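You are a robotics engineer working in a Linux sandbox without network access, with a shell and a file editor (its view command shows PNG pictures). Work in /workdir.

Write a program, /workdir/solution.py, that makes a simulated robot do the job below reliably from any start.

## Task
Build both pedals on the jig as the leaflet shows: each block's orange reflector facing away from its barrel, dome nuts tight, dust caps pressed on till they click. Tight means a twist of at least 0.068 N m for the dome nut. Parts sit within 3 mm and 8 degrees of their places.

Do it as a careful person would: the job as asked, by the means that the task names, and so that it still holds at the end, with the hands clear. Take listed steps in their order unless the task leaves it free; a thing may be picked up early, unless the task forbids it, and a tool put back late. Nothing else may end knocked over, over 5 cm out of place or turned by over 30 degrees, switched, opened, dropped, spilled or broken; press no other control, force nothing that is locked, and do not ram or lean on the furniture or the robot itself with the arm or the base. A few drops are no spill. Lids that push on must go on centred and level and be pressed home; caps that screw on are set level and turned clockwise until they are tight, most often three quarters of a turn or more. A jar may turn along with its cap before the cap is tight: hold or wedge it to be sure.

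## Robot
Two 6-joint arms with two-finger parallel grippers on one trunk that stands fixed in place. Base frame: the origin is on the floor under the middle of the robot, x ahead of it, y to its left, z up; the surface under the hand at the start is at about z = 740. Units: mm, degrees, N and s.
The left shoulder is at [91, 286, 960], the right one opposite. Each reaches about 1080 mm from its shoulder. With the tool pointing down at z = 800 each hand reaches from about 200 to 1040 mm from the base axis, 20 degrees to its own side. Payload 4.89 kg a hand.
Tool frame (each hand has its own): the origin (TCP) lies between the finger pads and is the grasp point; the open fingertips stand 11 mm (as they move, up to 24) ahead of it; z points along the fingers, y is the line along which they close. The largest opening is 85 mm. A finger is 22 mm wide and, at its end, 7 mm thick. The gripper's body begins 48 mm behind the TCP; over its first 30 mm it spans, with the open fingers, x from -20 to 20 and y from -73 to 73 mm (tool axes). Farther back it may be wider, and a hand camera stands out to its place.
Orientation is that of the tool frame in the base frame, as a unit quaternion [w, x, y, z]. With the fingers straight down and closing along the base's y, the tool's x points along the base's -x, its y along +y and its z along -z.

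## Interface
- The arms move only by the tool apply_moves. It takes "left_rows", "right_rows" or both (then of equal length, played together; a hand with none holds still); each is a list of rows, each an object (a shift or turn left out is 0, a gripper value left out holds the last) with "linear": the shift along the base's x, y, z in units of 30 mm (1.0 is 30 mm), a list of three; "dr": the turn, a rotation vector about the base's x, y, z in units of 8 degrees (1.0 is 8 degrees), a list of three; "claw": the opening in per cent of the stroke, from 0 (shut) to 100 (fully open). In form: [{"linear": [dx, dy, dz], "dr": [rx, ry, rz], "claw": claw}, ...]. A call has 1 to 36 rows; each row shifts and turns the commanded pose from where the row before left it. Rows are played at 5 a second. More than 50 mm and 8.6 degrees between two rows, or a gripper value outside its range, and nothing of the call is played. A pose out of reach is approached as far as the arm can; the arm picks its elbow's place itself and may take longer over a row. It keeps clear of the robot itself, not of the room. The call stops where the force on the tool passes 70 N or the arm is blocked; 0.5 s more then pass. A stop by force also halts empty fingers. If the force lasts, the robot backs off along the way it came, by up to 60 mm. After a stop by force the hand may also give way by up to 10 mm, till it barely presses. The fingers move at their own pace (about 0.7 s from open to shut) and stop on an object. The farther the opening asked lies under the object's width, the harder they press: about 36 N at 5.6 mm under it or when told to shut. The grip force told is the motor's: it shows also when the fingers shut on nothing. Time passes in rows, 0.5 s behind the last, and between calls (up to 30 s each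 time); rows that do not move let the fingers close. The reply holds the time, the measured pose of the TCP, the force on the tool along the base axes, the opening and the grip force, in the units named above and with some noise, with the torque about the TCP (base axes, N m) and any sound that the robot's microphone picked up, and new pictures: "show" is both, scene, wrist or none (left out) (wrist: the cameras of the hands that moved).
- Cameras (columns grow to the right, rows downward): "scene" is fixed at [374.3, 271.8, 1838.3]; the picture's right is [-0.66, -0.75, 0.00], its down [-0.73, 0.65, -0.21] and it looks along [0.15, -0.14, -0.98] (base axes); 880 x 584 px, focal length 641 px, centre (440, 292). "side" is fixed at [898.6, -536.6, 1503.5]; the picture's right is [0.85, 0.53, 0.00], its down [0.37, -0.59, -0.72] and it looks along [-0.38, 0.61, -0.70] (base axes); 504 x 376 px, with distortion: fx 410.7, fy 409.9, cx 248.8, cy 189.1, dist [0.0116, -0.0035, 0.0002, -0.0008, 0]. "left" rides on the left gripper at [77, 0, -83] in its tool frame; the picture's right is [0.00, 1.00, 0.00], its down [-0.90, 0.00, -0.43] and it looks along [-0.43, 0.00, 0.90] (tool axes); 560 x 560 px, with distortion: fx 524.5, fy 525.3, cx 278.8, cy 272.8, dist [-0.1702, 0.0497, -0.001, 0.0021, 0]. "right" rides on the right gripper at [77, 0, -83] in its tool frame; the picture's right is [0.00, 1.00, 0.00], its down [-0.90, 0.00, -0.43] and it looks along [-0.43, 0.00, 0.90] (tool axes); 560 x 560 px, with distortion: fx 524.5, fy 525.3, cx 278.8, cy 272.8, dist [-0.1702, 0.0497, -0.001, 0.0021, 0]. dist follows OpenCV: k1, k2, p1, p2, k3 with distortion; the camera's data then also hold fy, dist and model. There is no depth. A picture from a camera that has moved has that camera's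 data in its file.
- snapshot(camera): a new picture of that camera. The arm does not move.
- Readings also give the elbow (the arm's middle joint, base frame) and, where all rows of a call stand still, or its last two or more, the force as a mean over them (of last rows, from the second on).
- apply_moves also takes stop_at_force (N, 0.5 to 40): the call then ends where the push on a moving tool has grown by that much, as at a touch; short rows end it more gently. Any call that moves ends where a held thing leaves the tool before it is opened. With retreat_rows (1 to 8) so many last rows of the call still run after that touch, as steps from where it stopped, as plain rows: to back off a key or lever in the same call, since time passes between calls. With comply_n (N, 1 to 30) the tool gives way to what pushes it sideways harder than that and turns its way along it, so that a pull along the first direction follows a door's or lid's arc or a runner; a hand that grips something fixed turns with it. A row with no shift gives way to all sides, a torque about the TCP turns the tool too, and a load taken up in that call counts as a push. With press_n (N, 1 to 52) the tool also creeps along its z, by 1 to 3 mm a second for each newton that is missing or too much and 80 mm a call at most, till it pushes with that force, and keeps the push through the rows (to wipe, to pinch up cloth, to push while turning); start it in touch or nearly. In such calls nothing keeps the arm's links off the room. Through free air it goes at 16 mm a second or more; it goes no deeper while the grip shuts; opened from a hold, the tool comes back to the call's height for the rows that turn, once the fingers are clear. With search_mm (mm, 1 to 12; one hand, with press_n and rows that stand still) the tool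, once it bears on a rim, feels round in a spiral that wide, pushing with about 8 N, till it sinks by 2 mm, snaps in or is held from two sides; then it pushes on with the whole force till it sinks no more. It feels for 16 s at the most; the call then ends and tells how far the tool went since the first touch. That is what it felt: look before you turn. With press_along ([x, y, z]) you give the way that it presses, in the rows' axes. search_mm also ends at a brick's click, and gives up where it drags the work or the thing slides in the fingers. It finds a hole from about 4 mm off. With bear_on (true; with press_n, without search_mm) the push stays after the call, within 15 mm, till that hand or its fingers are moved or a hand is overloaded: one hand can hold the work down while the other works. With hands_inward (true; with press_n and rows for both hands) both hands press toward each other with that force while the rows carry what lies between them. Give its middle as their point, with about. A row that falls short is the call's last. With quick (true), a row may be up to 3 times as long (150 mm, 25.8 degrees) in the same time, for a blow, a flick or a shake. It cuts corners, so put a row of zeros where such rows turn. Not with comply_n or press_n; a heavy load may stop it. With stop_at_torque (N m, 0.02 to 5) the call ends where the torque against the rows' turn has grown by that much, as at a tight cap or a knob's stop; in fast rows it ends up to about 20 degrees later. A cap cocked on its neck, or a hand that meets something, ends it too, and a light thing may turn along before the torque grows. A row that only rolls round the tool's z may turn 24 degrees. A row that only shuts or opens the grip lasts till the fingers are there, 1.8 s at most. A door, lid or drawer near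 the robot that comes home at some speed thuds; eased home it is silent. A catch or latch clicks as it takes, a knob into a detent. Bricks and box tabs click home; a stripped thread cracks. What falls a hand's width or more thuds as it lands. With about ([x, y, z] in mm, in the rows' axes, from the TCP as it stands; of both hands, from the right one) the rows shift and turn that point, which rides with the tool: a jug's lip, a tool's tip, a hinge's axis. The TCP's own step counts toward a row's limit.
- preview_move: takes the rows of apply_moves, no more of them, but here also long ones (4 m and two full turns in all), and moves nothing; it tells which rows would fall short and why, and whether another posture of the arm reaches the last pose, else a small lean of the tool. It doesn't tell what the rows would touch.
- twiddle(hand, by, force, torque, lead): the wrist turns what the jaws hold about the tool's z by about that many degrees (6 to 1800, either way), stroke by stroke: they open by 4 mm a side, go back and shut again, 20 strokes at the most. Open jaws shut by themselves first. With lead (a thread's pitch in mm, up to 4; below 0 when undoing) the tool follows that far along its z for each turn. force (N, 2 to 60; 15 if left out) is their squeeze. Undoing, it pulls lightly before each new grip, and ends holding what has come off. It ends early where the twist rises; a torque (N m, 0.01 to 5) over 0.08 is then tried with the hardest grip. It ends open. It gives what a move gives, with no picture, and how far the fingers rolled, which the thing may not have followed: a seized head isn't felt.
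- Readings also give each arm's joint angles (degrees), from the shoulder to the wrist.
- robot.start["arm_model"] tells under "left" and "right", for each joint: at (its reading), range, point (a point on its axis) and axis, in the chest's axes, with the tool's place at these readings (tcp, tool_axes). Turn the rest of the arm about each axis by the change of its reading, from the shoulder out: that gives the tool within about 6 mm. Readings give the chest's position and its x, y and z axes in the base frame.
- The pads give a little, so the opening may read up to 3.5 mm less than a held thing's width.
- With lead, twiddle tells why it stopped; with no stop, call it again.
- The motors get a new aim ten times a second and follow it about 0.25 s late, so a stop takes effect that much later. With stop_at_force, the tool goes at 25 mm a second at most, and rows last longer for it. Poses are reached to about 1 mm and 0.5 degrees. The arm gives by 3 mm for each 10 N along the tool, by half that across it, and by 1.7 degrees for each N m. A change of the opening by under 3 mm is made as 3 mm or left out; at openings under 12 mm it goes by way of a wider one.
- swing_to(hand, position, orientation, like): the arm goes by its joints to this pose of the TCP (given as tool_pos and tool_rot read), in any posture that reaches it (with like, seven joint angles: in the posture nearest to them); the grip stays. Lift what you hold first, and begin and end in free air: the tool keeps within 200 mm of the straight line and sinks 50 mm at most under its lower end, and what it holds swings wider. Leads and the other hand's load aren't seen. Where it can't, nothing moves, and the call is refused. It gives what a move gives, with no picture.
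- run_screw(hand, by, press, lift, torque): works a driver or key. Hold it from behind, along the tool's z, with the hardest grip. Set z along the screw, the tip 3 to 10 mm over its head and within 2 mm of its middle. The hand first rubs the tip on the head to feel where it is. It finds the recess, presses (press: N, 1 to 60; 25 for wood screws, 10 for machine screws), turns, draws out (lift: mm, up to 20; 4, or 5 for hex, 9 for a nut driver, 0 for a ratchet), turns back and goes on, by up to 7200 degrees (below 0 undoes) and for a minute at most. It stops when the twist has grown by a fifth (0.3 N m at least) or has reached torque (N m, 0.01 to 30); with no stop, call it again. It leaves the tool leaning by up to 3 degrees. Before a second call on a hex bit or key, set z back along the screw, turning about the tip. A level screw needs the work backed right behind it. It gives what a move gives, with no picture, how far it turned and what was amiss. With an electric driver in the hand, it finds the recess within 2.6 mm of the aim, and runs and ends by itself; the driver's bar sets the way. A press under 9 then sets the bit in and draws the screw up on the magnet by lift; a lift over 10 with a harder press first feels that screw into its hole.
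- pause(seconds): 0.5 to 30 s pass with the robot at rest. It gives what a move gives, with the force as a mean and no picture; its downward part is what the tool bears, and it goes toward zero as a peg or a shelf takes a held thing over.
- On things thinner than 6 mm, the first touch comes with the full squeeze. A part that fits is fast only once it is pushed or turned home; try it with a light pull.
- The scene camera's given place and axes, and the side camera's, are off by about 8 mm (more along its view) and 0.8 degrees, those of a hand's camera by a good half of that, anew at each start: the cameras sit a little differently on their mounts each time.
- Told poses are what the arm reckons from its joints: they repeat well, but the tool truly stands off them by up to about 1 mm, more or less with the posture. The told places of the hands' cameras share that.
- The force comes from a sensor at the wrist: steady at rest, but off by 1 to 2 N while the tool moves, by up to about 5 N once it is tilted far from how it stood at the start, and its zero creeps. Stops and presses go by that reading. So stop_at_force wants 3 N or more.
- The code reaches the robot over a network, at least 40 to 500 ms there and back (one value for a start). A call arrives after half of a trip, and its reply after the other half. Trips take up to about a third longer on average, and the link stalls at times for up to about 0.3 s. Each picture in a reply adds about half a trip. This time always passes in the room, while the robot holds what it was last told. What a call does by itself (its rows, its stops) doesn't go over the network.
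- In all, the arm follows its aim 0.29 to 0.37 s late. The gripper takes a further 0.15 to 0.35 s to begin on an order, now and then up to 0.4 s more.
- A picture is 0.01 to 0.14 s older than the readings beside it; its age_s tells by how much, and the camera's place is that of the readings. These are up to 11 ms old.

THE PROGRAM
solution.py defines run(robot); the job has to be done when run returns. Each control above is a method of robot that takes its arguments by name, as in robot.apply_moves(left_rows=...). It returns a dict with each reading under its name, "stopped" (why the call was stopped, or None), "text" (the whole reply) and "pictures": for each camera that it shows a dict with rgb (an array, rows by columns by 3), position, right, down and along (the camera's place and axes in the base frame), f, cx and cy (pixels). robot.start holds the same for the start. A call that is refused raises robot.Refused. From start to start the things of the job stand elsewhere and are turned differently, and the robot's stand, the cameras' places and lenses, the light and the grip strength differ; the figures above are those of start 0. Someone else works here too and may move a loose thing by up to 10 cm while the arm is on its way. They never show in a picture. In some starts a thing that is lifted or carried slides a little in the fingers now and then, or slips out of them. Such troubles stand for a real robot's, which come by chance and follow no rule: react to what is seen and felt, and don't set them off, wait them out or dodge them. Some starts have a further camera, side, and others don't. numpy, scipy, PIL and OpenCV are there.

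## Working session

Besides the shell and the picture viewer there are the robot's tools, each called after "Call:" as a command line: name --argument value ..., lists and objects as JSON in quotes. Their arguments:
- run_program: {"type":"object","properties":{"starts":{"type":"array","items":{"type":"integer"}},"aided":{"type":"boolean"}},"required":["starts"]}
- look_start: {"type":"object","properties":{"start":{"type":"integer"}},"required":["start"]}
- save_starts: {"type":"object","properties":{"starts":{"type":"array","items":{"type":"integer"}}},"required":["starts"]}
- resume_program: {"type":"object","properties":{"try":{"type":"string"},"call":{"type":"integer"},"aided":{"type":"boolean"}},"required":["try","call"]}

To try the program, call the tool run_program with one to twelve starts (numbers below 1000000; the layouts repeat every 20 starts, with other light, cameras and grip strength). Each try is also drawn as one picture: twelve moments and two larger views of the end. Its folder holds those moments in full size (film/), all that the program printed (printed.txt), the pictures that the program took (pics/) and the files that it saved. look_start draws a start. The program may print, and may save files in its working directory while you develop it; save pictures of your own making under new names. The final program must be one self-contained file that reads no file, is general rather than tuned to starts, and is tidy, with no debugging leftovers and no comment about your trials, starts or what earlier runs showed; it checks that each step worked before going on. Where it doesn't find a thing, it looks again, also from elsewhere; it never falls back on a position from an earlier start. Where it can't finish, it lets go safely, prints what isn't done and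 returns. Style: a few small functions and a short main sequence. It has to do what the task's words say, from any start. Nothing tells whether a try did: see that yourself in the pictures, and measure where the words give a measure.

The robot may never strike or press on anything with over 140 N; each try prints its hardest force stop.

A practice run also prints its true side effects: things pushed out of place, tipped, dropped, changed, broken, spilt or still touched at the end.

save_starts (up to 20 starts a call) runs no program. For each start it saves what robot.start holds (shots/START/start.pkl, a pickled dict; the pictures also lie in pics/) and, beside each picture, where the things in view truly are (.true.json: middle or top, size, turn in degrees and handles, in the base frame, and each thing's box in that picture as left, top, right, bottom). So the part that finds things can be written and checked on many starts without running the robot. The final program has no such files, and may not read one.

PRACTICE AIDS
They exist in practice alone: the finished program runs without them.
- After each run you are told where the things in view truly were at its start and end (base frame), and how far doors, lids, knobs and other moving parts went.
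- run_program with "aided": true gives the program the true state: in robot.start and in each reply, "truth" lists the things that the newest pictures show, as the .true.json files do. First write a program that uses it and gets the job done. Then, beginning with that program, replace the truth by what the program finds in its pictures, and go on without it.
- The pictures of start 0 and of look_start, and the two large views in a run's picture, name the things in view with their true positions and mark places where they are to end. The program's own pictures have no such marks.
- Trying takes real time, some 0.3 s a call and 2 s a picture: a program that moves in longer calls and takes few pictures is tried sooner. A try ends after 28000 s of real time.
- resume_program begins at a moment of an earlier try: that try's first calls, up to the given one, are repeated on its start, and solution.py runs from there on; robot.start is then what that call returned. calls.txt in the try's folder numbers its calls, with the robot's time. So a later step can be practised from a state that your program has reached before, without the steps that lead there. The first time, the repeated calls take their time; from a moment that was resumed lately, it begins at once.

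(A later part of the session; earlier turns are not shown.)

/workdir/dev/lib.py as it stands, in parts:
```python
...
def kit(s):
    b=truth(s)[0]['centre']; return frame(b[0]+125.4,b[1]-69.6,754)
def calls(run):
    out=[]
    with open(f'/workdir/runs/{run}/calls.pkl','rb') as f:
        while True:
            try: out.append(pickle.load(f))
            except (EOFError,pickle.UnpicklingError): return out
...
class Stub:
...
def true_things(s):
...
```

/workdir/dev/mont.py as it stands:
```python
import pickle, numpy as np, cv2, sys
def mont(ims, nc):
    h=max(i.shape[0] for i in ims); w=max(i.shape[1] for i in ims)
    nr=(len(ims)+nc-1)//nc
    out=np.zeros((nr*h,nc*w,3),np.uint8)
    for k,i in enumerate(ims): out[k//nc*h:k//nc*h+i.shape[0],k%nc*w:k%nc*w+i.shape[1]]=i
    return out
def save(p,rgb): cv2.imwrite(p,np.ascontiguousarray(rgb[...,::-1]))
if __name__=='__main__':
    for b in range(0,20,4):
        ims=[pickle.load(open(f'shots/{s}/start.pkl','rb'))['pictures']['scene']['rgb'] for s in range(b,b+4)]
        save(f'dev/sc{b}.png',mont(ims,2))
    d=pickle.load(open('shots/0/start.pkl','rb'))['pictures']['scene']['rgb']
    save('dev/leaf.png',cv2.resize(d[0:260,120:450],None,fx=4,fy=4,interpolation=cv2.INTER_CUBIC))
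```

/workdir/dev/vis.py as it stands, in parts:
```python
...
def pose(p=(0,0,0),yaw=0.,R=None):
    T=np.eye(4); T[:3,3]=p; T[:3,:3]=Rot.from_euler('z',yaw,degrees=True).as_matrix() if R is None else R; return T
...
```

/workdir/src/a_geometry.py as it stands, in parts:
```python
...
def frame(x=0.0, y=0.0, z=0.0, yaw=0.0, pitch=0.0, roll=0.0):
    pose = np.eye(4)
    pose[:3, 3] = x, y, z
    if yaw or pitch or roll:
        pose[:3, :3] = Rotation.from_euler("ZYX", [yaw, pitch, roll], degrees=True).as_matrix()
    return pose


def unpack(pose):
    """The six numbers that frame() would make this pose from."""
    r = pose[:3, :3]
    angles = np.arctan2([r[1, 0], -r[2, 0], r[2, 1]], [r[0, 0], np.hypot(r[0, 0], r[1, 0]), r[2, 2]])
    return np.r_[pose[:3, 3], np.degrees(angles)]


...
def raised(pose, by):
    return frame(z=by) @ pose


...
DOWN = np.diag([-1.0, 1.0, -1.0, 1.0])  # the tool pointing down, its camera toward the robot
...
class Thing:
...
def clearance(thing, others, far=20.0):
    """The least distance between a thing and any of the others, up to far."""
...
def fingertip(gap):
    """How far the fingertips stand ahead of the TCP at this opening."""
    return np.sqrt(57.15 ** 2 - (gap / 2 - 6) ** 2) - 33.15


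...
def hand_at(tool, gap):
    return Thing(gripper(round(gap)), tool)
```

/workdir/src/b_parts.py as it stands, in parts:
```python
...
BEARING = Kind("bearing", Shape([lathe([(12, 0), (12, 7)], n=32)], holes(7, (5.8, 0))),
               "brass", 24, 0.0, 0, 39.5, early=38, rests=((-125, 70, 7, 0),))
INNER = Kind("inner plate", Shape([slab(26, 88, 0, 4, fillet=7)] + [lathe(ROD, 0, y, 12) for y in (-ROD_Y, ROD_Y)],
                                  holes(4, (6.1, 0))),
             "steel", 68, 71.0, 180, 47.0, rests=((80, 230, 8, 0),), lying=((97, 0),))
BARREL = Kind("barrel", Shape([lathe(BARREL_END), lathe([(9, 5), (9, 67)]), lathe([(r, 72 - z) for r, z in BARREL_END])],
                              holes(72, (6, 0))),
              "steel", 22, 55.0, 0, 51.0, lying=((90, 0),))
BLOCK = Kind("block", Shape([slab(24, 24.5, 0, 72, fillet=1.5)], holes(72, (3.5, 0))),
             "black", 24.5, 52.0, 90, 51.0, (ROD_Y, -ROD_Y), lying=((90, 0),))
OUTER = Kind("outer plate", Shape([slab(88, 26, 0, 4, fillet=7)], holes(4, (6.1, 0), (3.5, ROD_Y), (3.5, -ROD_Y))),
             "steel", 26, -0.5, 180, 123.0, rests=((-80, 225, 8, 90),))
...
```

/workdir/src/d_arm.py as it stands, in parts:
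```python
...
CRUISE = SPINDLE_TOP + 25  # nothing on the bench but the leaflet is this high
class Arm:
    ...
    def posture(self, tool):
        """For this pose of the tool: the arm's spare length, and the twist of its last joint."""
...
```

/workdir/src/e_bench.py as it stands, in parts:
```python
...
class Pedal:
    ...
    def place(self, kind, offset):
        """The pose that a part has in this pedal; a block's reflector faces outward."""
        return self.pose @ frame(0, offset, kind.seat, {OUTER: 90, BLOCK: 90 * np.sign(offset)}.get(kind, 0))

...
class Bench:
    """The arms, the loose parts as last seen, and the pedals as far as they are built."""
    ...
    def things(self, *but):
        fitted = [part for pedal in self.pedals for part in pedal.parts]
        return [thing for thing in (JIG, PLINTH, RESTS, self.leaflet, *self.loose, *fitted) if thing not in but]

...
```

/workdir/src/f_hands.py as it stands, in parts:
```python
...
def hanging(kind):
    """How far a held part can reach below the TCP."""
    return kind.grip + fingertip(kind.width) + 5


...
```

```bash
cd /workdir && cat src/f_hands.py dev/rec.py dev/lib.py dev/t8.py
```

```text
# ---------------------------------------------------------------- handling parts

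@dataclass
class Plan:
    arm: Arm
    start: np.ndarray  # the part's pose, turned end for end if that suits better
    grip: np.ndarray  # the tool's pose in the part's frame
    goal: np.ndarray
    opening: float


def hanging(kind):
    """How far a held part can reach below the TCP."""
    return kind.grip + fingertip(kind.width) + 5


def plan(bench, part, goals, leans=(0, 20, -20, 45, -45)):
    """The best way to take the part and bring it to one of the goals, or None."""
    kind, others, rooms = part.kind, [GROUND, *bench.things(part)], {}

    def room(tool, opening):
        key = tool.round(1).tobytes(), opening
        if key not in rooms:
            hand = hand_at(tool @ frame(z=fingertip(kind.width) - fingertip(opening)), opening)
            rooms[key] = clearance(hand, others, 8.0)
        return rooms[key]

    def effort(arm, tool):
        key = tool.round(1).tobytes(), arm.name
        if key not in rooms:
            over = raised(tool, CRUISE + hanging(kind) - tool[2, 3])
            bumps = sum(norm((tool - bump) @ [0, 20, 20, 1]) < 12 for bump in bench.bumps)
            outward = put(tool, [0, 0, -100])[:2] - (-100, 150 * arm.side)
            rooms[key] = (abs(arm.posture(tool)[1]) / 90 + norm(outward) / 100 + 5 * bumps
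                          if tool[2, 2] < -0.65 and arm.reaches(tool, over) else np.inf)
        return rooms[key]

    starts = [part.pose]
    if kind in (BARREL, BLOCK, BEARING, OUTER):
        starts.append(part.pose @ frame(z=kind.shape.corners[:, 2].max(), roll=180))
    ways = []
    for yaw, lean, lift in product(np.arange(0, 360, kind.period or 15), leans, (0, 2)):
        grip = frame(z=kind.grip + lift + 4, yaw=yaw, pitch=lean) @ DOWN @ frame(z=4 - fingertip(kind.width))
        for arm, start in product(bench.arms, starts):
            first = abs(lean) / 8 + lift + effort(arm, start @ grip)
            if first < np.inf:
                ways += [(first + effort(arm, goal @ grip) + narrow / 3, Plan(arm, start, grip, goal, kind.width + 14 - narrow))
                         for goal, narrow in product(goals, (0, 6))]
    best, least = None, np.inf
    for cost, way in sorted(ways, key=lambda entry: entry[0]):
        if cost >= least:
            break
        spare = room(way.start @ way.grip, way.opening), room(way.goal @ way.grip, kind.width + 8)
        cost += sum(12 / max(gap, 0.1) - 1.5 for gap in spare)
        if min(spare) > 0.7 and cost < least:
            best, least = way, cost
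    return best


def take(bench, part, way):
    """Looks at the part from just above, grips it, and returns its pose in the tool frame."""
    arm, kind = bench.use(way.arm), part.kind
    part.pose, planned = way.start, way.start @ way.grip
    arm.jaws(arm.STROKE)
    arm.travel(raised(planned, max(135 - planned[2, 3], 50)))
    bench.recheck(part, [arm.look()])
    tool = part.pose @ way.grip
    if norm((tool - planned) @ [0, 20, 0, 1]) > 4:
        raise Trouble(f"the {kind.name} has shifted")
    arm.jaws(way.opening)
    arm.move(raised(tool, arm.tool[2, 3] - tool[2, 3]))
    if arm.feel(tool) and arm.tool[2, 3] > tool[2, 3] + 2:
        bench.bumps.append(tool)
        raise Trouble(f"the hand met something beside the {kind.name}")
    arm.jaws(0)
    if not arm.holds(kind):
        arm.jaws(way.opening)
        bench.lose(part, "is not in the fingers")
    bench.loose.remove(part)
    x, _, z = put(inv(arm.tool), tool[:3, 3])
    held = Thing(kind.shape, frame(x, 0, z) @ inv(way.grip), kind)
    arm.move(raised(arm.tool, 25), step=8)
    return held


def let_go(arm, kind, rise):
    arm.jaws(kind.width + 8)
    arm.move(raised(arm.tool, rise), step=20)


def put_aside(bench, part):
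    """Stands the part up on a free spot of the board that both arms reach."""
    def space(spot):
        return clearance(Thing(part.shape, frame(*spot), part.kind), bench.things(part), 45) - norm(spot - [-150, 0, 0]) / 20

    spot = max(grid((-170, -140, -100), span(300, 20)), key=space)
    way = plan(bench, part, [frame(*spot, yaw) for yaw in range(0, 360, 30)])
    if not way:
        raise Trouble(f"the {part.kind.name} cannot be got at")
    held = take(bench, part, way)
    tool = way.goal @ inv(held.pose)
    way.arm.travel(raised(tool, 110), hanging(part.kind))
    way.arm.move(raised(tool, 20), step=20)
    way.arm.feel(raised(tool, -4), step=2, force=4)
    bench.loose.append(Thing(part.shape, way.goal, part.kind))
    let_go(way.arm, part.kind, 60)


def thread(bench, arm, held, pedal, offset, turn):
    """Lowers the held part on to its spindle or rod, and returns its pose there."""
    kind = held.kind
    entry = (ROD_TOP if offset else SPINDLE_TOP) - kind.seat

    def tool_at(height):
        return raised(pedal.place(kind, offset) @ turn, height) @ inv(held.pose)

    def height():
        return (arm.tool @ held.pose)[2, 3] - kind.seat

    arm.travel(tool_at(entry + 30), hanging(kind))
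    for _ in range(3):
        view = arm.look()
        part, = refine([held.moved(arm.tool)], [view], (2, 0.2, 0.7, 0.3, 2, 3 if kind is INNER else 0.3), axes=arm.tool)
        held.pose = inv(arm.tool) @ part.pose
        pedal.measure([view], [part, *bench.things(JIG, *pedal.parts)])
        for _ in range(3):
            arm.move(tool_at(entry + 4), step=15)
            if norm((arm.tool - tool_at(0))[:2, 3]) < 0.5:
                break
        if not arm.feel(tool_at(max(entry - 9, kind.early + 1.5)), step=1.5):
            if height() > kind.early + 6:
                arm.feel(tool_at(kind.early + 4))
            arm.feel(tool_at(kind.early - 3), step=1)
        if height() < kind.early + 1.8:
            return pedal.place(kind, offset) @ turn
        arm.move(tool_at(entry + 30), step=15)
    raise Trouble(f"the {kind.name} does not go on")


def tighten(arm, nut):
    """Runs the nut down stroke by stroke, then turns it on in small steps till the twist is well past tight."""
    def twist(readings):
        return np.mean([(arm.play([]), arm.read("torque")[2])[1] for _ in range(readings)])

    def turned(tool, angle, sink=0.0):
        return frame(*nut[:2, 3], -sink, -angle) @ frame(*-nut[:2, 3]) @ tool

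    lowest, zero = NUT.seat + NUT.grip + fingertip(NUT.width) + 0.4, twist(3)
    for stroke in range(14):
        angle = 20 * ((arm.posture(arm.tool)[1] + 152) // 20)
        start, sink = arm.tool, np.clip(arm.tool[2, 3] - lowest, 0, angle / 360)
        poses = [turned(start, a, sink * a / angle) for a in np.arange(0, angle + 1, 20)]
        rows = [row for a, b in zip(poses, poses[1:]) for row in arm.rows(a, b, 5, 20 if stroke else 8)]
        if arm.play(rows, stop_at_torque=0.07):
            for _ in range(int(min(20, (arm.posture(arm.tool)[1] + 165) // 4))):
                arm.play([{"dr": [0, 0, -0.5]}])
                if twist(3) - zero > 0.115 or arm.gap > NUT.width + 1.1:
                    return
        yaw = unpack(arm.tool @ DOWN)[3]
        back = 60 * ((152 - arm.posture(arm.tool)[1]) // 60)
        height = max(arm.tool[2, 3] - 0.3, lowest)
        arm.jaws(NUT.width + 8)
        arm.play([{"dr": [0, 0, 2.5]}] * int(back // 20))
        arm.move(frame(*nut[:2, 3], height, yaw + back) @ DOWN)
        arm.jaws(0)
        if not arm.holds(NUT):
            raise Trouble("the dome nut is not on its rod")
    raise Trouble("the dome nut does not get tight")


def press(arm, cap):
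    """Pushes the cap down with the shut fingertips, a little harder each time, till it clicks."""
    arm.jaws(0)
    top = frame(*cap[:2, 3], CAP.seat + 17 + fingertip(0), unpack(arm.tool @ DOWN)[3]) @ DOWN
    arm.move(arm.drawn_in(raised(top, 8)), step=15)
    zero = arm.read("wrist_force")[2]
    arm.feel(raised(top, -3), step=1.5)
    while "snap" not in arm.heard and arm.read("wrist_force")[2] - zero < 58 and arm.tool[2, 3] > top[2, 3] - 4:
        arm.play([{"linear": [0, 0, -1.5 / 30]}])
    arm.move(raised(top, 40), step=15)
    if "snap" not in arm.heard:
        raise Trouble("the dust cap does not click")


def fit(bench, kind, pedal, offset):
    """Fetches a part and puts it into its place in the pedal."""
    place = pedal.place(kind, offset)
    parts = sorted(bench.find(kind), key=lambda part: norm(part.centre - place[:3, 3]))
    if not parts:
        raise Trouble(f"no {kind.name} is in sight")
    part, way = parts[0], None
    if abs(part.pose[2, 2]) > 0.7:
        if kind is BLOCK:
            bench.face_reflector(part)
        turns = [0] if kind is BLOCK else np.arange(0, 360, 180 if kind.period == 180 else 30)
        goals = [raised(place @ frame(yaw=turn), kind.early) for turn in turns]
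        way = plan(bench, part, goals, (0,) if kind is NUT else (0, 20, -20))
    if not way:
        put_aside(bench, part)
        raise Trouble(f"the {kind.name} had to be put down on the way")
    arm = way.arm
    arm.heard = ""
    held = take(bench, part, way)
    pose = thread(bench, arm, held, pedal, offset, inv(raised(place, kind.early)) @ way.goal)
    if kind is NUT:
        tighten(arm, pose)
    let_go(arm, kind, SPINDLE_TOP + 20 - kind.seat - kind.grip)
    if kind is CAP and "snap" not in arm.heard:
        press(arm, pose)
    arm.jaws(arm.STROKE)
    pedal.parts.append(Thing(kind.shape, pose, kind))
    view = arm.look(aim(pedal.pose[:3, 3], (-25, 0, 215), unpack(arm.tool @ DOWN)[3]))
    pedal.measure([view], bench.things(JIG, *pedal.parts))
    print("  seated", belief(pedal.parts[-1], [view], bench.things(pedal.parts[-1])), unpack(pedal.pose))


def square(bench, pedal):
    """Turns the pedal back in line with the jig, by closing the jaws on its outer plate."""
    way = plan(bench, next(part for part in pedal.parts if part.kind is OUTER), [frame(*pedal.pose[:2, 3], OUTER.seat, 90)], (0, 20, -20))
    arm, tool = bench.use(way.arm), way.goal @ way.grip
    arm.jaws(way.opening)
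    arm.travel(raised(tool, 30))
    arm.feel(tool)
    arm.jaws(0)
    let_go(arm, OUTER, 40)


def persist(bench, step, *details):
    for _ in range(8):
        try:
            return step(bench, *details)
        except Trouble as trouble:
            print("TROUBLE", trouble)
            for arm in bench.arms:
                if arm.read("gripper_force") > 8 and arm.gap > 3:
                    raise
                if arm.gap < 3:
                    bench.lost_at = arm.tool[:3, 3]
                    arm.jaws(30)
    raise Trouble("gave up")


def run(robot):
    bench = Bench(robot)
    try:
        persist(bench, Bench.survey)
        for kind in STEPS:
            for pedal, offset in product(bench.pedals, kind.offsets):
                persist(bench, fit, kind, pedal, offset)
        for pedal in bench.pedals:
            persist(bench, square, pedal)
    except Trouble as trouble:
        print("Not done:", trouble)
    for arm in bench.arms:
        arm.park()


# ---- development only: records all replies
import pickle as _pickle, time as _time


class Recorder:
    def __init__(self, robot):
        self._robot, self.start, self.Refused = robot, robot.start, robot.Refused
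        self._file = open("calls.pkl", "wb")
        self._put("start", {}, robot.start)

    def _put(self, name, kw, reply):
        reply = dict(reply)
        if reply.get("pictures"):
            reply["pictures"] = {k: {**p, "rgb": cv2.imencode(".png", p["rgb"])[1]} for k, p in reply["pictures"].items()}
        _pickle.dump((name, kw, reply), self._file)
        self._file.flush()

    def __getattr__(self, name):
        def call(**kw):
            reply = getattr(self._robot, name)(**kw)
            self._put(name, kw, reply)
            return reply
        return call


_run = run


def run(robot):
    _run(Recorder(robot))
import glob, json, pickle, sys, time
exec(compile(''.join(open(f).read() for f in sorted(glob.glob('/workdir/src/*.py'))),'core','exec'))
from mont import mont, save
np.set_printoptions(precision=2,suppress=True,linewidth=170)
def draw(v,things,scale=1,box=None,others=(),col=(255,0,255),im=None):
    if im is None: im=cv2.resize(v.image.clip(0,255).astype(np.uint8),None,fx=scale,fy=scale,interpolation=cv2.INTER_CUBIC)
    for t in things:
        P=v.edges(t,[o for o in others if o is not t])[0]
        for u in ((v.pixels(P)+.5)*scale-.5).round().astype(int): im[u[1]:u[1]+1+(scale>1),u[0]:u[0]+1+(scale>1)]=col
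    if box:
        c=(v.pixels(things[0].centre)+.5)*scale; return cv2.getRectSubPix(im,(box,box),(float(round(c[0]))+.5,float(round(c[1]))+.5))
    return im
def truth(s): return json.load(open(f'/workdir/shots/{s%20}/pics/000_scene.true.json'))['things']
def kit(s):
    b=truth(s)[0]['centre']; return frame(b[0]+125.4,b[1]-69.6,754)
def calls(run):
    out=[]
    with open(f'/workdir/runs/{run}/calls.pkl','rb') as f:
        while True:
            try: out.append(pickle.load(f))
            except (EOFError,pickle.UnpicklingError): return out
def decoded(reply):
    if not reply.get('pictures'): return reply
    return {**reply,'pictures':{k:{**p,'rgb':cv2.imdecode(p['rgb'],1)} for k,p in reply['pictures'].items()}}
NAMES={'ball bearing':BEARING,'inner plate with tie rods':INNER,'pedal barrel':BARREL,'rubber block':BLOCK,'outer plate':OUTER,'dome nut':NUT,'dust cap':CAP}
def all_truth(C):
    out=[]
    for _,_,r in C:
        for t in r.get('truth') or []:
            if not any(t['name']==u['name'] and norm(np.subtract(t['centre'],u['centre']))<5 for u in out): out.append(t)
    return out

class Stub:
    def __init__(s,start): s.start=decoded(start)
def true_things(s):
    K=kit(s); out=[]
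    for t in truth(s):
        k=NAMES.get(t['name'])
        if not k: continue
        yaw=t['yaw']+(90 if k in (INNER,NUT) else 0)
        p=frame(*t['centre'],yaw,t['tilt'])@frame(*-k.shape.centre)
        out.append(Thing(k.shape,inv(K)@p,k))
    return out
from lib import *
for s in map(int,sys.argv[1:]):
    st=Stub.__new__(Stub); st.start=pickle.load(open(f'../shots/{s}/start.pkl','rb'))
    t0=time.time(); b=Bench(st); print('start',s,unpack(kit(s))[:2],(unpack(b.arms[0].kit)-unpack(kit(s)))[[0,1,3]])
    for a in b.arms: a.kit=kit(s)
    b.loose=true_things(s); o=[]
    for kind in STEPS:
        for pedal,offset in product(b.pedals,kind.offsets):
            place=pedal.place(kind,offset)
            parts=sorted([p for p in b.loose if p.kind is kind],key=lambda part: norm(part.centre-place[:3,3]))
            if parts:
              part=parts[0]
              for _ in range(2):
                turns = [0] if kind is BLOCK else np.arange(0, 360, 180 if kind.period == 180 else 30)
                way=plan(b,part,[raised(place @ frame(yaw=turn), kind.early) for turn in turns],(0,) if kind is NUT else (0,20,-20)) if abs(part.pose[2,2])>.7 else None
                relay=not way
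                if relay: way=plan(b,part,[frame(-150,0,0,yaw) for yaw in range(0,360,30)])
                if not way: o.append(kind.name[:3]+' NONE!!!'); break
                ta,gi=way.start@way.grip,way.goal@way.grip; oth=[GROUND,*b.things(part)]
                o.append('%s%s %s %d/%d l%d o%d c%.0f/%.0f'%('RELAY ' if relay else '',kind.name[:3],way.arm.name[0],unpack(ta@DOWN)[3].round(),unpack(gi@DOWN)[3].round(),np.degrees(np.arccos(-gi[2,2])).round(),way.opening-kind.width,clearance(hand_at(ta,way.opening),oth),clearance(hand_at(gi,kind.width+8),oth)))
                if not relay: break
                part.pose=way.goal
              b.loose.remove(part)
            pedal.parts.append(Thing(kind.shape,place,kind))
    print('   ',' | '.join(o),round(time.time()-t0))
```

```bash
cd /workdir/dev && sed -i 's/np.arccos(-gi\[2,2\])/np.arccos(min(1,-gi[2,2]))/' t8.py && (OMP_NUM_THREADS=1 timeout 550 python3 t8.py 0 1 2 3 4 5 6 7 8 9 > /tmp/a.txt 2>&1 & OMP_NUM_THREADS=1 timeout 550 python3 t8.py 10 11 12 13 14 15 16 17 18 19 > /tmp/b.txt 2>&1; wait; cat /tmp/a.txt /tmp/b.txt)
```

```text
start 0 [681.4 144.4] [-4.4 -9.4  0. ]
    bea l 0/0 l0 o14 c8/8 | bea r 30/30 l0 o14 c8/8 | inn l 0/0 l0 o14 c20/20 | inn r 0/0 l0 o14 c20/20 | bar l -6/-45 l0 o14 c20/8 | bar r -2/45 l0 o14 c20/8 | blo l 0/-90 l0 o14 c20/10 | blo l -59/-90 l0 o14 c7/10 | blo r 48/90 l0 o14 c20/10 | blo l 74/90 l0 o14 c20/10 | out l 90/-90 l0 o14 c3/6 | out r 90/90 l0 o14 c3/6 | dom l 0/-60 l0 o14 c7/6 | dom l 0/-60 l0 o14 c7/6 | dom r 60/60 l0 o14 c8/6 | dus l 11/-60 l0 o14 c6/8 3
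start 1 [781.4  44.4] [-4.4  0.6  0. ]
    bea l -15/-15 l0 o14 c8/8 | bea r 15/15 l0 o14 c8/8 | inn l 0/0 l0 o14 c20/20 | inn r 0/0 l0 o14 c20/20 | bar l 9/-45 l0 o14 c20/8 | bar r 13/45 l0 o14 c12/8 | blo l 121/-90 l20 o14 c5/7 | blo r 0/90 l20 o14 c20/11 | blo r -65/90 l0 o14 c20/10 | RELAY blo l -141/-60 l45 o14 c4/20 | blo r 120/90 l0 o14 c20/10 | out l -90/-90 l0 o14 c3/6 | out r 90/90 l0 o14 c3/6 | dom l 0/-60 l0 o14 c7/6 | dom l 0/-60 l0 o14 c7/6 | dom r 0/60 l0 o14 c7/6 | dus l -4/-75 l0 o14 c6/8 2
start 2 [781.4  44.4] [ 0.6 -4.4  0. ]
    bea l -15/-15 l0 o14 c8/8 | bea r 15/15 l0 o14 c8/8 | inn l 0/0 l0 o14 c20/20 | inn r 0/0 l0 o14 c20/20 | bar l 8/-45 l0 o14 c20/8 | bar r 9/45 l0 o14 c20/8 | blo l 14/-90 l0 o14 c20/10 | blo NONE!!! | blo r -90/90 l0 o14 c20/10 | blo l 90/-90 l20 o14 c12/7 | out l -90/-90 l0 o14 c3/6 | out r 90/90 l0 o14 c3/6 | dom l 0/-60 l0 o14 c7/6 | dom l 0/-60 l0 o14 c7/6 | dom r 0/60 l0 o14 c7/6 | dus l 23/-60 l0 o14 c6/8 3
start 3 [681.4  44.4] [10.6  0.6  0. ]
    bea l -15/-15 l0 o14 c8/8 | bea r 30/30 l0 o14 c8/8 | inn l 0/0 l0 o14 c20/20 | inn r 0/0 l0 o14 c20/20 | bar l 25/-45 l0 o14 c20/8 | bar r -4/45 l0 o14 c20/8 | blo l 0/-90 l0 o14 c20/10 | blo l 46/90 l20 o14 c17/7 | blo r 13/-90 l0 o14 c20/10 | RELAY blo l -101/-60 l45 o14 c4/20 | blo r 120/90 l0 o14 c20/10 | out l -90/-90 l0 o14 c3/6 | out r 90/90 l0 o14 c3/6 | dom l 0/-60 l0 o14 c7/6 | dom l 0/-60 l0 o14 c7/6 | dom r 0/60 l0 o14 c7/6 | dus l 53/-60 l0 o14 c6/8 3
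start 4 [631.4  44.4] [ 0.59 -5.37 -1.5 ]
    bea l -15/-15 l0 o14 c8/8 | bea r 30/30 l0 o14 c8/8 | inn l 0/0 l0 o14 c20/20 | inn r 0/0 l0 o14 c20/20 | bar l 2/-45 l0 o14 c20/8 | bar r 0/45 l0 o14 c20/8 | blo l 85/-90 l0 o14 c20/10 | blo l -37/-90 l0 o14 c20/10 | blo r 0/-90 l0 o14 c20/10 | blo r -28/90 l0 o14 c20/10 | out l -90/-90 l0 o14 c3/6 | out r 90/90 l0 o14 c3/6 | dom l 0/-60 l0 o14 c7/6 | dom l 0/-60 l0 o14 c7/6 | dom r 0/60 l0 o14 c7/6 | dus l 15/-60 l0 o14 c6/8 2
start 5 [731.4  94.4] [ 0.6 -4.4  0. ]
    bea l -15/-15 l0 o14 c8/8 | bea r 30/30 l0 o14 c8/8 | inn l 0/0 l0 o14 c12/20 | inn r 0/0 l0 o14 c20/20 | bar l 14/-45 l0 o14 c20/8 | bar r 19/45 l0 o14 c20/8 | blo l 62/-90 l0 o14 c20/10 | blo r 0/90 l20 o14 c20/11 | blo r -59/90 l0 o14 c20/10 | blo l 117/-90 l0 o14 c20/10 | out l 90/-90 l0 o14 c3/6 | out r 90/90 l0 o14 c3/6 | dom l 0/-60 l0 o14 c7/6 | dom l 0/-60 l0 o14 c7/6 | dom r 0/60 l0 o14 c7/6 | dus l 29/-60 l0 o14 c6/8 2
start 6 [781.4  44.4] [-4.4 -4.4  0. ]
    bea l -15/-15 l0 o14 c8/8 | bea r 15/15 l0 o14 c8/8 | inn l 0/0 l0 o14 c20/20 | inn r 0/0 l0 o14 c20/20 | bar l 8/-45 l0 o14 c20/8 | bar r -14/45 l0 o14 c20/8 | blo l 7/-90 l0 o14 c20/10 | blo l 0/90 l0 o14 c14/10 | blo r -71/90 l0 o14 c20/10 | RELAY blo l -5/60 l45 o14 c4/19 | blo r 60/90 l0 o14 c20/10 | out l -90/-90 l0 o14 c3/6 | out r 90/90 l0 o14 c3/6 | dom l 0/-60 l0 o14 c7/6 | dom l 0/-60 l0 o14 c7/6 | dom r 0/60 l0 o14 c7/6 | dus l 9/-60 l0 o14 c6/8 2
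start 7 [631.4 144.4] [ 0.6 -4.4  0. ]
    bea l -15/-15 l0 o14 c8/8 | bea r 30/30 l0 o14 c8/8 | inn l 0/0 l0 o14 c18/20 | inn r 0/0 l0 o14 c20/20 | bar l 22/-45 l0 o14 c20/8 | bar r 18/45 l0 o14 c10/8 | blo l 0/-90 l0 o14 c20/10 | blo r 0/90 l0 o14 c20/10 | blo r 16/90 l0 o14 c20/10 | blo l 21/-90 l0 o14 c20/10 | out l 90/-90 l0 o14 c3/6 | out r 90/90 l0 o14 c3/6 | dom l 0/-60 l0 o14 c7/6 | dom l 0/-60 l0 o14 c7/6 | dom r 60/60 l0 o14 c8/6 | dus l 19/-60 l0 o14 c6/8 3
start 8 [781.4  44.4] [10.6 -4.4  0. ]
    bea l -15/-15 l0 o14 c8/8 | bea r 15/15 l0 o14 c8/8 | inn l 0/0 l0 o14 c20/20 | inn r 0/0 l0 o14 c18/20 | bar l 19/-45 l0 o14 c20/8 | bar r -8/45 l0 o14 c20/8 | blo l 0/-90 l0 o14 c20/10 | blo l -21/-90 l20 o8 c1/7 | blo r 39/-90 l0 o14 c20/10 | blo l 22/-90 l20 o14 c20/7 | out l -90/-90 l0 o14 c3/6 | out r 90/90 l0 o14 c3/6 | dom l 0/-60 l0 o14 c7/6 | dom l 0/-60 l0 o14 c7/6 | dom r 0/60 l0 o14 c7/6 | dus l 5/-60 l0 o14 c6/8 2
start 9 [731.4  94.4] [  5.6 -14.4   0. ]
    bea l -15/-15 l0 o14 c8/8 | bea r 30/30 l0 o14 c8/8 | inn l 0/0 l0 o14 c20/20 | inn r 0/0 l0 o14 c20/20 | bar l 14/-45 l0 o14 c20/8 | bar r 3/45 l0 o14 c20/8 | blo l -9/90 l0 o14 c20/10 | blo r 104/90 l20 o14 c18/11 | blo r -104/90 l0 o14 c20/10 | blo l 55/90 l0 o14 c11/10 | out l 90/-90 l0 o14 c3/6 | out r 90/90 l0 o14 c3/6 | dom l 0/-60 l0 o14 c7/6 | dom l 0/-60 l0 o14 c7/6 | dom r 0/60 l0 o14 c7/6 | dus l 4/-60 l0 o14 c6/8 2
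start 10 [681.4 144.4] [0.6 0.6 0. ]
    bea l 0/0 l0 o14 c8/8 | bea r 30/30 l0 o14 c8/8 | inn l 0/0 l0 o14 c20/20 | inn r 0/0 l0 o14 c20/20 | bar l 23/-45 l0 o14 c20/8 | bar r 25/45 l0 o14 c20/8 | blo l 0/-90 l0 o14 c20/10 | blo r 0/90 l20 o14 c20/11 | blo r 11/90 l0 o14 c20/10 | blo l -27/-90 l0 o14 c20/10 | out l 90/-90 l0 o14 c3/6 | out r 90/90 l0 o14 c3/6 | dom l 0/-60 l0 o14 c7/6 | dom l 0/-60 l0 o14 c7/6 | dom r 60/60 l0 o14 c8/6 | dus l 2/-60 l0 o14 c6/8 3
start 11 [681.4  -5.6] [0.6 0.6 0. ]
    bea l -15/-15 l0 o14 c8/8 | bea r 15/15 l0 o14 c8/8 | inn l 0/0 l0 o14 c14/20 | inn r 0/0 l0 o14 c20/20 | bar l -4/-45 l0 o14 c20/8 | bar r -24/45 l0 o14 c20/8 | blo l 65/-90 l0 o14 c20/10 | blo r 0/90 l0 o14 c20/10 | blo r -61/90 l0 o14 c20/10 | RELAY blo l -44/60 l45 o14 c4/19 | blo r 60/90 l0 o14 c20/10 | out l -90/-90 l0 o14 c3/6 | out r 90/90 l0 o14 c3/6 | dom l 0/-60 l0 o14 c7/6 | dom l 0/-60 l0 o14 c7/6 | dom r 0/60 l0 o14 c7/6 | dus l 14/-60 l0 o14 c6/8 2
start 12 [781.4 194.4] [ 0.59 -5.37 -1.5 ]
    bea l 0/0 l0 o14 c8/8 | bea l -15/-15 l0 o14 c8/8 | inn l 0/0 l0 o14 c20/20 | inn r 0/0 l20 o14 c16/20 | bar l 14/-45 l0 o14 c20/8 | bar r 13/90 l20 o14 c20/10 | blo l -40/-90 l0 o14 c6/10 | blo l 19/90 l20 o14 c4/11 | blo r 8/90 l20 o14 c20/7 | blo l 107/-90 l0 o14 c20/10 | out l 90/-90 l0 o14 c3/6 | out r 90/-90 l20 o14 c3/6 | dom l 0/60 l0 o14 c7/6 | dom l 0/-60 l0 o14 c7/6 | dom l -60/-60 l0 o14 c7/6 | dus l -70/-60 l0 o14 c6/8 3
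start 13 [631.4  44.4] [ 5.59 -0.37 -1.5 ]
    bea l -15/-15 l0 o14 c8/8 | bea r 30/30 l0 o14 c8/8 | inn l 0/0 l0 o14 c18/20 | inn r 0/0 l0 o14 c20/20 | bar l 20/-45 l0 o14 c20/8 | bar r -11/45 l0 o14 c20/8 | blo l 89/-90 l0 o14 c20/10 | blo r 0/90 l0 o14 c20/10 | blo r 92/90 l0 o14 c20/10 | blo l -11/-90 l0 o14 c20/10 | out l -90/-90 l0 o14 c3/6 | out r 90/90 l0 o14 c3/6 | dom l 0/-60 l0 o14 c7/6 | dom l 0/-60 l0 o14 c7/6 | dom r 0/60 l0 o14 c7/6 | dus l 5/-60 l0 o14 c6/8 2
start 14 [681.4 144.4] [10.6  0.6  0. ]
    bea l 0/0 l0 o14 c8/8 | bea r 30/30 l0 o14 c8/8 | inn l 0/0 l0 o14 c16/20 | inn r 0/0 l0 o14 c16/20 | bar l 13/-45 l0 o14 c20/8 | bar r -2/45 l0 o14 c20/8 | blo l 0/-90 l0 o14 c20/10 | blo l 13/90 l0 o14 c20/10 | blo r -92/90 l0 o14 c20/10 | blo l -47/90 l0 o14 c20/10 | out l 90/-90 l0 o14 c3/6 | out r 90/90 l0 o14 c3/6 | dom l 0/-60 l0 o14 c7/6 | dom l 0/-60 l0 o14 c7/6 | dom r 60/60 l0 o14 c8/6 | dus l 4/-60 l0 o14 c6/8 3
start 15 [781.4  94.4] [ 5.6 -4.4  0. ]
    bea l -15/-15 l0 o14 c8/8 | bea r 30/30 l0 o14 c8/8 | inn l 0/0 l0 o14 c20/20 | inn r 0/0 l0 o14 c20/20 | bar l 26/-45 l0 o14 c20/8 | bar r 4/45 l0 o14 c20/8 | blo l 26/-90 l0 o14 c20/10 | blo r 0/90 l20 o14 c20/11 | blo r -16/90 l0 o14 c20/10 | blo l 118/-90 l0 o14 c20/10 | out l 90/-90 l0 o14 c3/6 | out r 90/90 l0 o14 c3/6 | dom l 0/-60 l0 o14 c7/6 | dom l 0/-60 l0 o14 c7/6 | dom r 0/60 l0 o14 c7/6 | dus l 31/-60 l0 o14 c6/8 2
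start 16 [781.4 194.4] [ 0.6 -4.4  0. ]
    bea l 0/0 l0 o14 c8/8 | bea l -15/-15 l0 o14 c8/8 | inn l 0/0 l0 o14 c12/20 | inn r 0/0 l20 o14 c20/20 | bar l 22/-45 l0 o14 c20/8 | bar r -16/90 l20 o14 c8/10 | blo l -84/-90 l0 o14 c9/10 | blo l -100/-90 l0 o14 c5/10 | RELAY blo r 33/30 l0 o14 c20/20 | blo l 30/-90 l0 o14 c20/10 | blo l 26/90 l0 o14 c20/10 | out l 90/-90 l0 o14 c3/6 | out r 90/-90 l20 o14 c3/6 | dom l 0/60 l0 o14 c7/6 | dom l 0/-60 l0 o14 c7/6 | dom l -60/-60 l0 o14 c7/6 | dus l 14/-60 l0 o14 c6/8 3
start 17 [731.4  94.4] [ 0.59 -0.37 -1.5 ]
    bea l -15/-15 l0 o14 c8/8 | bea r 30/30 l0 o14 c8/8 | inn l 0/0 l0 o14 c20/20 | inn r 0/0 l0 o14 c20/20 | bar l 27/-45 l0 o14 c20/8 | bar r -1/45 l0 o14 c15/8 | blo l 0/-90 l0 o14 c20/10 | blo l -14/-90 l0 o14 c14/10 | blo r -88/90 l0 o14 c20/10 | blo l 28/-90 l0 o14 c20/10 | out l 90/-90 l0 o14 c3/6 | out r 90/90 l0 o14 c3/6 | dom l 0/-60 l0 o14 c7/6 | dom l 0/-60 l0 o14 c7/6 | dom r 0/60 l0 o14 c7/6 | RELAY dus l 11/-45 l45 o14 c4/3 | dus l -30/-60 l0 o14 c6/8 3
start 18 [731.4  44.4] [5.6 5.6 0. ]
    bea l -15/-15 l0 o14 c8/8 | bea r 15/15 l0 o14 c8/8 | inn l 0/0 l0 o14 c20/20 | inn r 0/0 l0 o14 c12/20 | bar l -9/-45 l0 o14 c20/8 | bar r -6/45 l0 o14 c20/8 | blo l 0/-90 l0 o14 c20/10 | blo r 0/90 l0 o14 c20/10 | blo l 61/-90 l0 o14 c20/10 | blo r 58/-90 l0 o14 c20/10 | out l -90/-90 l0 o14 c3/6 | out r 90/90 l0 o14 c3/6 | dom l 0/-60 l0 o14 c7/6 | dom l 0/-60 l0 o14 c7/6 | dom r 0/60 l0 o14 c7/6 | dus l 6/-60 l0 o14 c6/8 3
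start 19 [781.4 194.4] [5.6 5.6 0. ]
    bea l 0/0 l0 o14 c8/8 | bea l -15/-15 l0 o14 c8/8 | inn l 0/0 l0 o14 c20/20 | inn r 0/0 l20 o14 c20/20 | bar l 8/-45 l0 o14 c20/8 | bar r -1/90 l20 o14 c20/9 | blo l 0/-90 l0 o14 c20/10 | blo l -3/90 l20 o14 c11/11 | blo r -88/90 l20 o14 c20/7 | blo l -46/-90 l0 o14 c20/10 | out l 90/-90 l0 o14 c3/6 | out r 90/-90 l20 o14 c3/6 | dom l 0/60 l0 o14 c7/6 | dom l 0/-60 l0 o14 c7/6 | dom l -60/-60 l0 o14 c7/6 | dus l -14/-75 l0 o14 c6/8 3
```

View /workdir/start0/pics/000_scene.png

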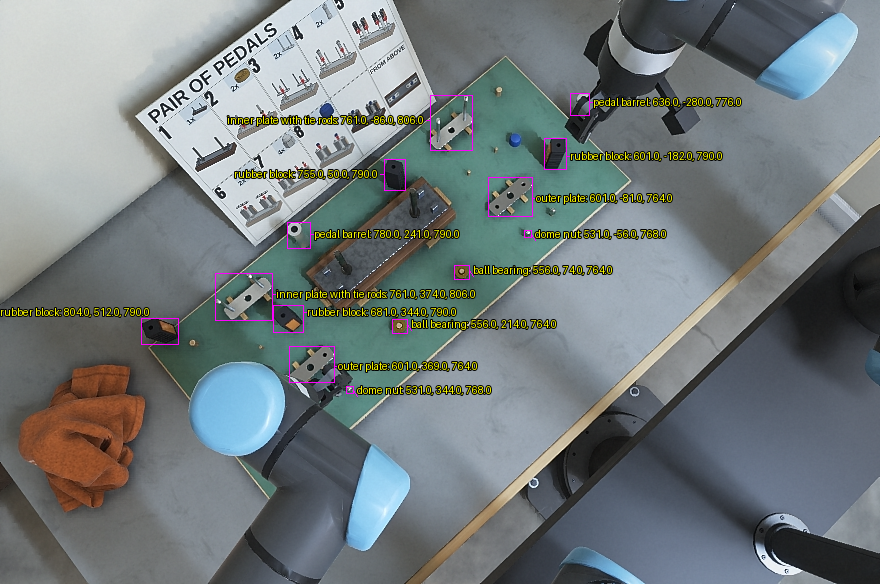

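```bash
cd /workdir/dev && python3 -c "
from lib import *
C=calls('008_start1'); print(C[3][2].keys()); print(C[3][2]['text'])
for t in true_things(2): print(t.kind.name, unpack(t.pose))
"; grep -rn -i "heard" ../runs/00[5-7]*/printed.txt | head -5; ls ../runs/007_start0; grep -n -i "heard\|sound" ../runs/007_start0/*.py ../dev/base.py | head
```

```text
dict_keys(['stopped', 'text', 'clock', 'left_tool_pos', 'left_tool_rot', 'left_wrist_force', 'left_torque', 'left_finger_gap', 'left_gripper_force', 'left_joint angles', 'left_elbow', 'right_tool_pos', 'right_tool_rot', 'right_wrist_force', 'right_torque', 'right_finger_gap', 'right_gripper_force', 'right_joint angles', 'right_elbow', "left joints allow a turn about the tool's z of", 'chest position', 'chest axes', 'truth', 'pictures'])
clock: 4.5
left_tool_pos: [330.1, 519.3, 1059.7]
left_tool_rot: [0.002, 0.0, 1.0, -0.002]
left_wrist_force: [-0.4, -0.2, 0.2]
left_torque: [0.03, -0.07, 0.0]
left_finger_gap: 85.2
left_gripper_force: 0.1
left_joint angles: [-48.1, -34.0, 0.0, 125.5, 91.5, 89.8, -48.1]
left_elbow: [-92.9, 237.9, 1311.8]
right_tool_pos: [593.1, -226.6, 1103.4]
right_tool_rot: [-0.001, 0.0, 1.0, 0.001]
right_wrist_force: [0.4, 0.2, 0.3]
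right_torque: [-0.02, 0.08, -0.02]
right_finger_gap: 85.2
right_gripper_force: 0.0
right_joint angles: [6.3, 8.2, 0.0, 86.8, 95.0, 89.9, 6.3]
right_elbow: [120.0, -406.0, 1380.8]
left joints allow a turn about the tool's z of: [120.0, -220.0]
chest position: [-0.1, 0.0, 960.1]
chest axes: [[1.0, 0.0001, 0.0], [-0.0001, 1.0, 0.0], [0.0, 0.0, 1.0]]
bearing [-125.4   69.6    6.5  -90.    -0.     0. ]
inner plate [ 79.6  229.6    8.25   0.    -0.     0.  ]
barrel [ 90.6 402.6   0.  143.   -0.    0. ]
outer plate [-80.4 224.6   8.  -90.   -0.    0. ]
block [  88.6  136.6    0.  -166.    -0.     0. ]
block [ -0.4 264.6   0.   90.   -0.    0. ]
bearing [-125.4  -70.4    6.5  -90.    -0.     0. ]
inner plate [  79.6  -230.4     8.25    0.     -0.      0.  ]
barrel [ -54.4 -272.4    0.   174.    -0.     0. ]
outer plate [ -80.4 -225.4    8.   -90.    -0.     0. ]
block [  70.6 -111.4    0.  -146.    -0.     0. ]
block [  -0.4 -265.4    0.   -90.    -0.     0. ]
dome nut [-150.4   199.6     7.51    0.     -0.      0.  ]
dome nut [-150.4   259.6     7.51    0.     -0.      0.  ]
dust cap [ 34.6 400.6   0.5 -37.   -0.    0. ]
dome nut [-150.4  -200.4     7.51    0.     -0.      0.  ]
../runs/007_start0/printed.txt:96:press 563.1 [681.7 220.  909.8] [ 0.   0.  90.3] F [-4.8  1.4 14. ] T [ 0.01  0.04 -0.03] g 20.7 35.8  ['heard: snap']
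calls.txt
explore.pkl
film
film.png
pics
printed.txt
solution.py
```

View /workdir/shots/2/pics/000_scene.png

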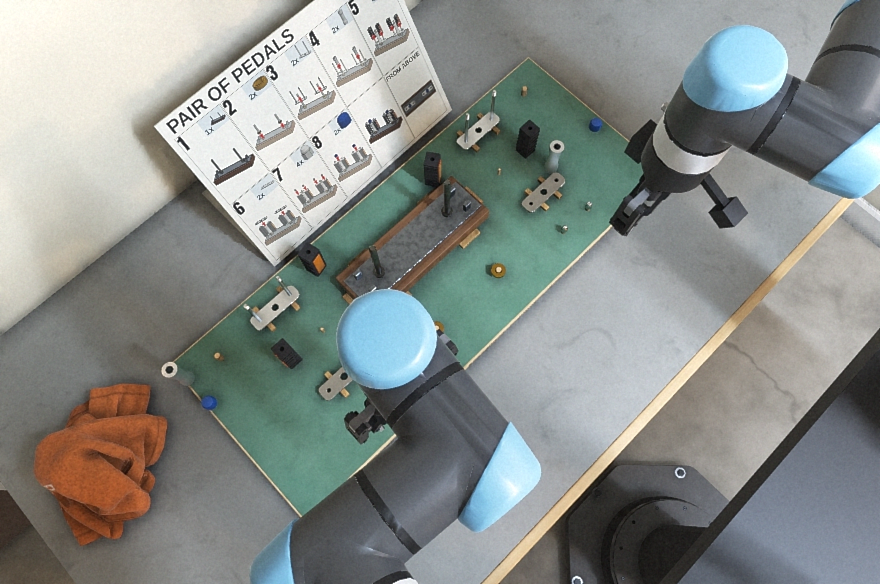

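```bash
cd /workdir/dev && cat > t9.py <<'E'
from lib import *
s=2
st=Stub.__new__(Stub); st.start=pickle.load(open(f'../shots/{s}/start.pkl','rb'))
b=Bench(st)
for a in b.arms: a.kit=kit(s)
b.loose=[t for t in true_things(s) if t.kind in (BLOCK,OUTER)]
for p in b.pedals:
    for k in (BEARING,INNER,BARREL): p.parts.append(Thing(k.shape,p.place(k,0),k))
for part in [p for p in b.loose if p.kind is BLOCK]:
  print(unpack(part.pose))
  for yaw in (0,90,180,270):
    for lean in (0,20,-20):
      grip=frame(z=BLOCK.grip+4,yaw=yaw,pitch=lean)@DOWN@frame(z=4-fingertip(24.5)); t=part.pose@grip
      print('  ',yaw,lean,[round(clearance(hand_at(t,38),[o]),1) for o in b.things(part)],[np.round(a.posture(t)) for a in b.arms],[np.round(a.posture(raised(t,CRUISE+hanging(BLOCK)-t[2,3]))[0]) for a in b.arms])
E
python3 t9.py | sed 's/np.float64//g; s/array//g' | sed -n 27,39p
```

```text
[  70.6 -111.4    0.  -146.    -0.     0. ]
   0 0 [(14.3), 20.0, 20.0, 20.0, 20.0, 20.0, 20.0, 20.0, 20.0, 20.0, 20.0, 20.0, 20.0, 20.0, (9.1)] [([ -11., -123.]), ([  52., -161.])] [(-50.0), (9.0)]
   0 20 [(-8.9), 20.0, 20.0, 20.0, 20.0, 20.0, 20.0, 20.0, 20.0, 20.0, 20.0, 20.0, 20.0, (3.2), (-7.8)] [([  25., -119.]), ([ 141., -160.])] [(-10.0), (104.0)]
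   0 -20 [20.0, 20.0, 20.0, 20.0, 20.0, 20.0, 20.0, 20.0, 20.0, 20.0, 20.0, 20.0, 20.0, 20.0, 20.0] [([ -54., -129.]), ([ -44., -164.])] [(-94.0), (-86.0)]
   90 0 [(18.7), 20.0, 20.0, 20.0, 20.0, 20.0, 20.0, 20.0, 20.0, 20.0, 20.0, 20.0, 20.0, 20.0, 20.0] [([-11., -33.]), ([ 52., -71.])] [(-50.0), (9.0)]
   90 20 [(19.2), 20.0, 20.0, 20.0, 20.0, 20.0, 20.0, 20.0, 20.0, 20.0, 20.0, 20.0, 20.0, (19.0), 20.0] [([-99., -28.]), ([ 31., -64.])] [(-138.0), (-11.0)]
   90 -20 [(12.6), 20.0, 20.0, 20.0, 20.0, 20.0, 20.0, 20.0, 20.0, 20.0, 20.0, 20.0, 20.0, (-6.4), (10.5)] [([ 71., -34.]), ([ 66., -76.])] [(37.0), (27.0)]
   180 0 [(14.3), 20.0, 20.0, 20.0, 20.0, 20.0, 20.0, 20.0, 20.0, 20.0, 20.0, 20.0, 20.0, 20.0, (9.1)] [([-11.,  57.]), ([52., 19.])] [(-50.0), (9.0)]
   180 20 [20.0, 20.0, 20.0, 20.0, 20.0, 20.0, 20.0, 20.0, 20.0, 20.0, 20.0, 20.0, 20.0, 20.0, 20.0] [([-54.,  51.]), ([-44.,  16.])] [(-94.0), (-86.0)]
   180 -20 [(-8.9), 20.0, 20.0, 20.0, 20.0, 20.0, 20.0, 20.0, 20.0, 20.0, 20.0, 20.0, 20.0, (3.2), (-7.8)] [([25., 61.]), ([141.,  20.])] [(-10.0), (104.0)]
   270 0 [(18.4), 20.0, 20.0, 20.0, 20.0, 20.0, 20.0, 20.0, 20.0, 20.0, 20.0, 20.0, 20.0, 20.0, 20.0] [([-11., 147.]), ([ 52., 109.])] [(-50.0), (9.0)]
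   270 20 [(12.6), 20.0, 20.0, 20.0, 20.0, 20.0, 20.0, 20.0, 20.0, 20.0, 20.0, 20.0, 20.0, (-6.4), (10.5)] [([ 71., 146.]), ([ 66., 104.])] [(37.0), (27.0)]
   270 -20 [(19.2), 20.0, 20.0, 20.0, 20.0, 20.0, 20.0, 20.0, 20.0, 20.0, 20.0, 20.0, 20.0, (19.0), 20.0] [([-99., 152.]), ([ 31., 116.])] [(-138.0), (-11.0)]
```

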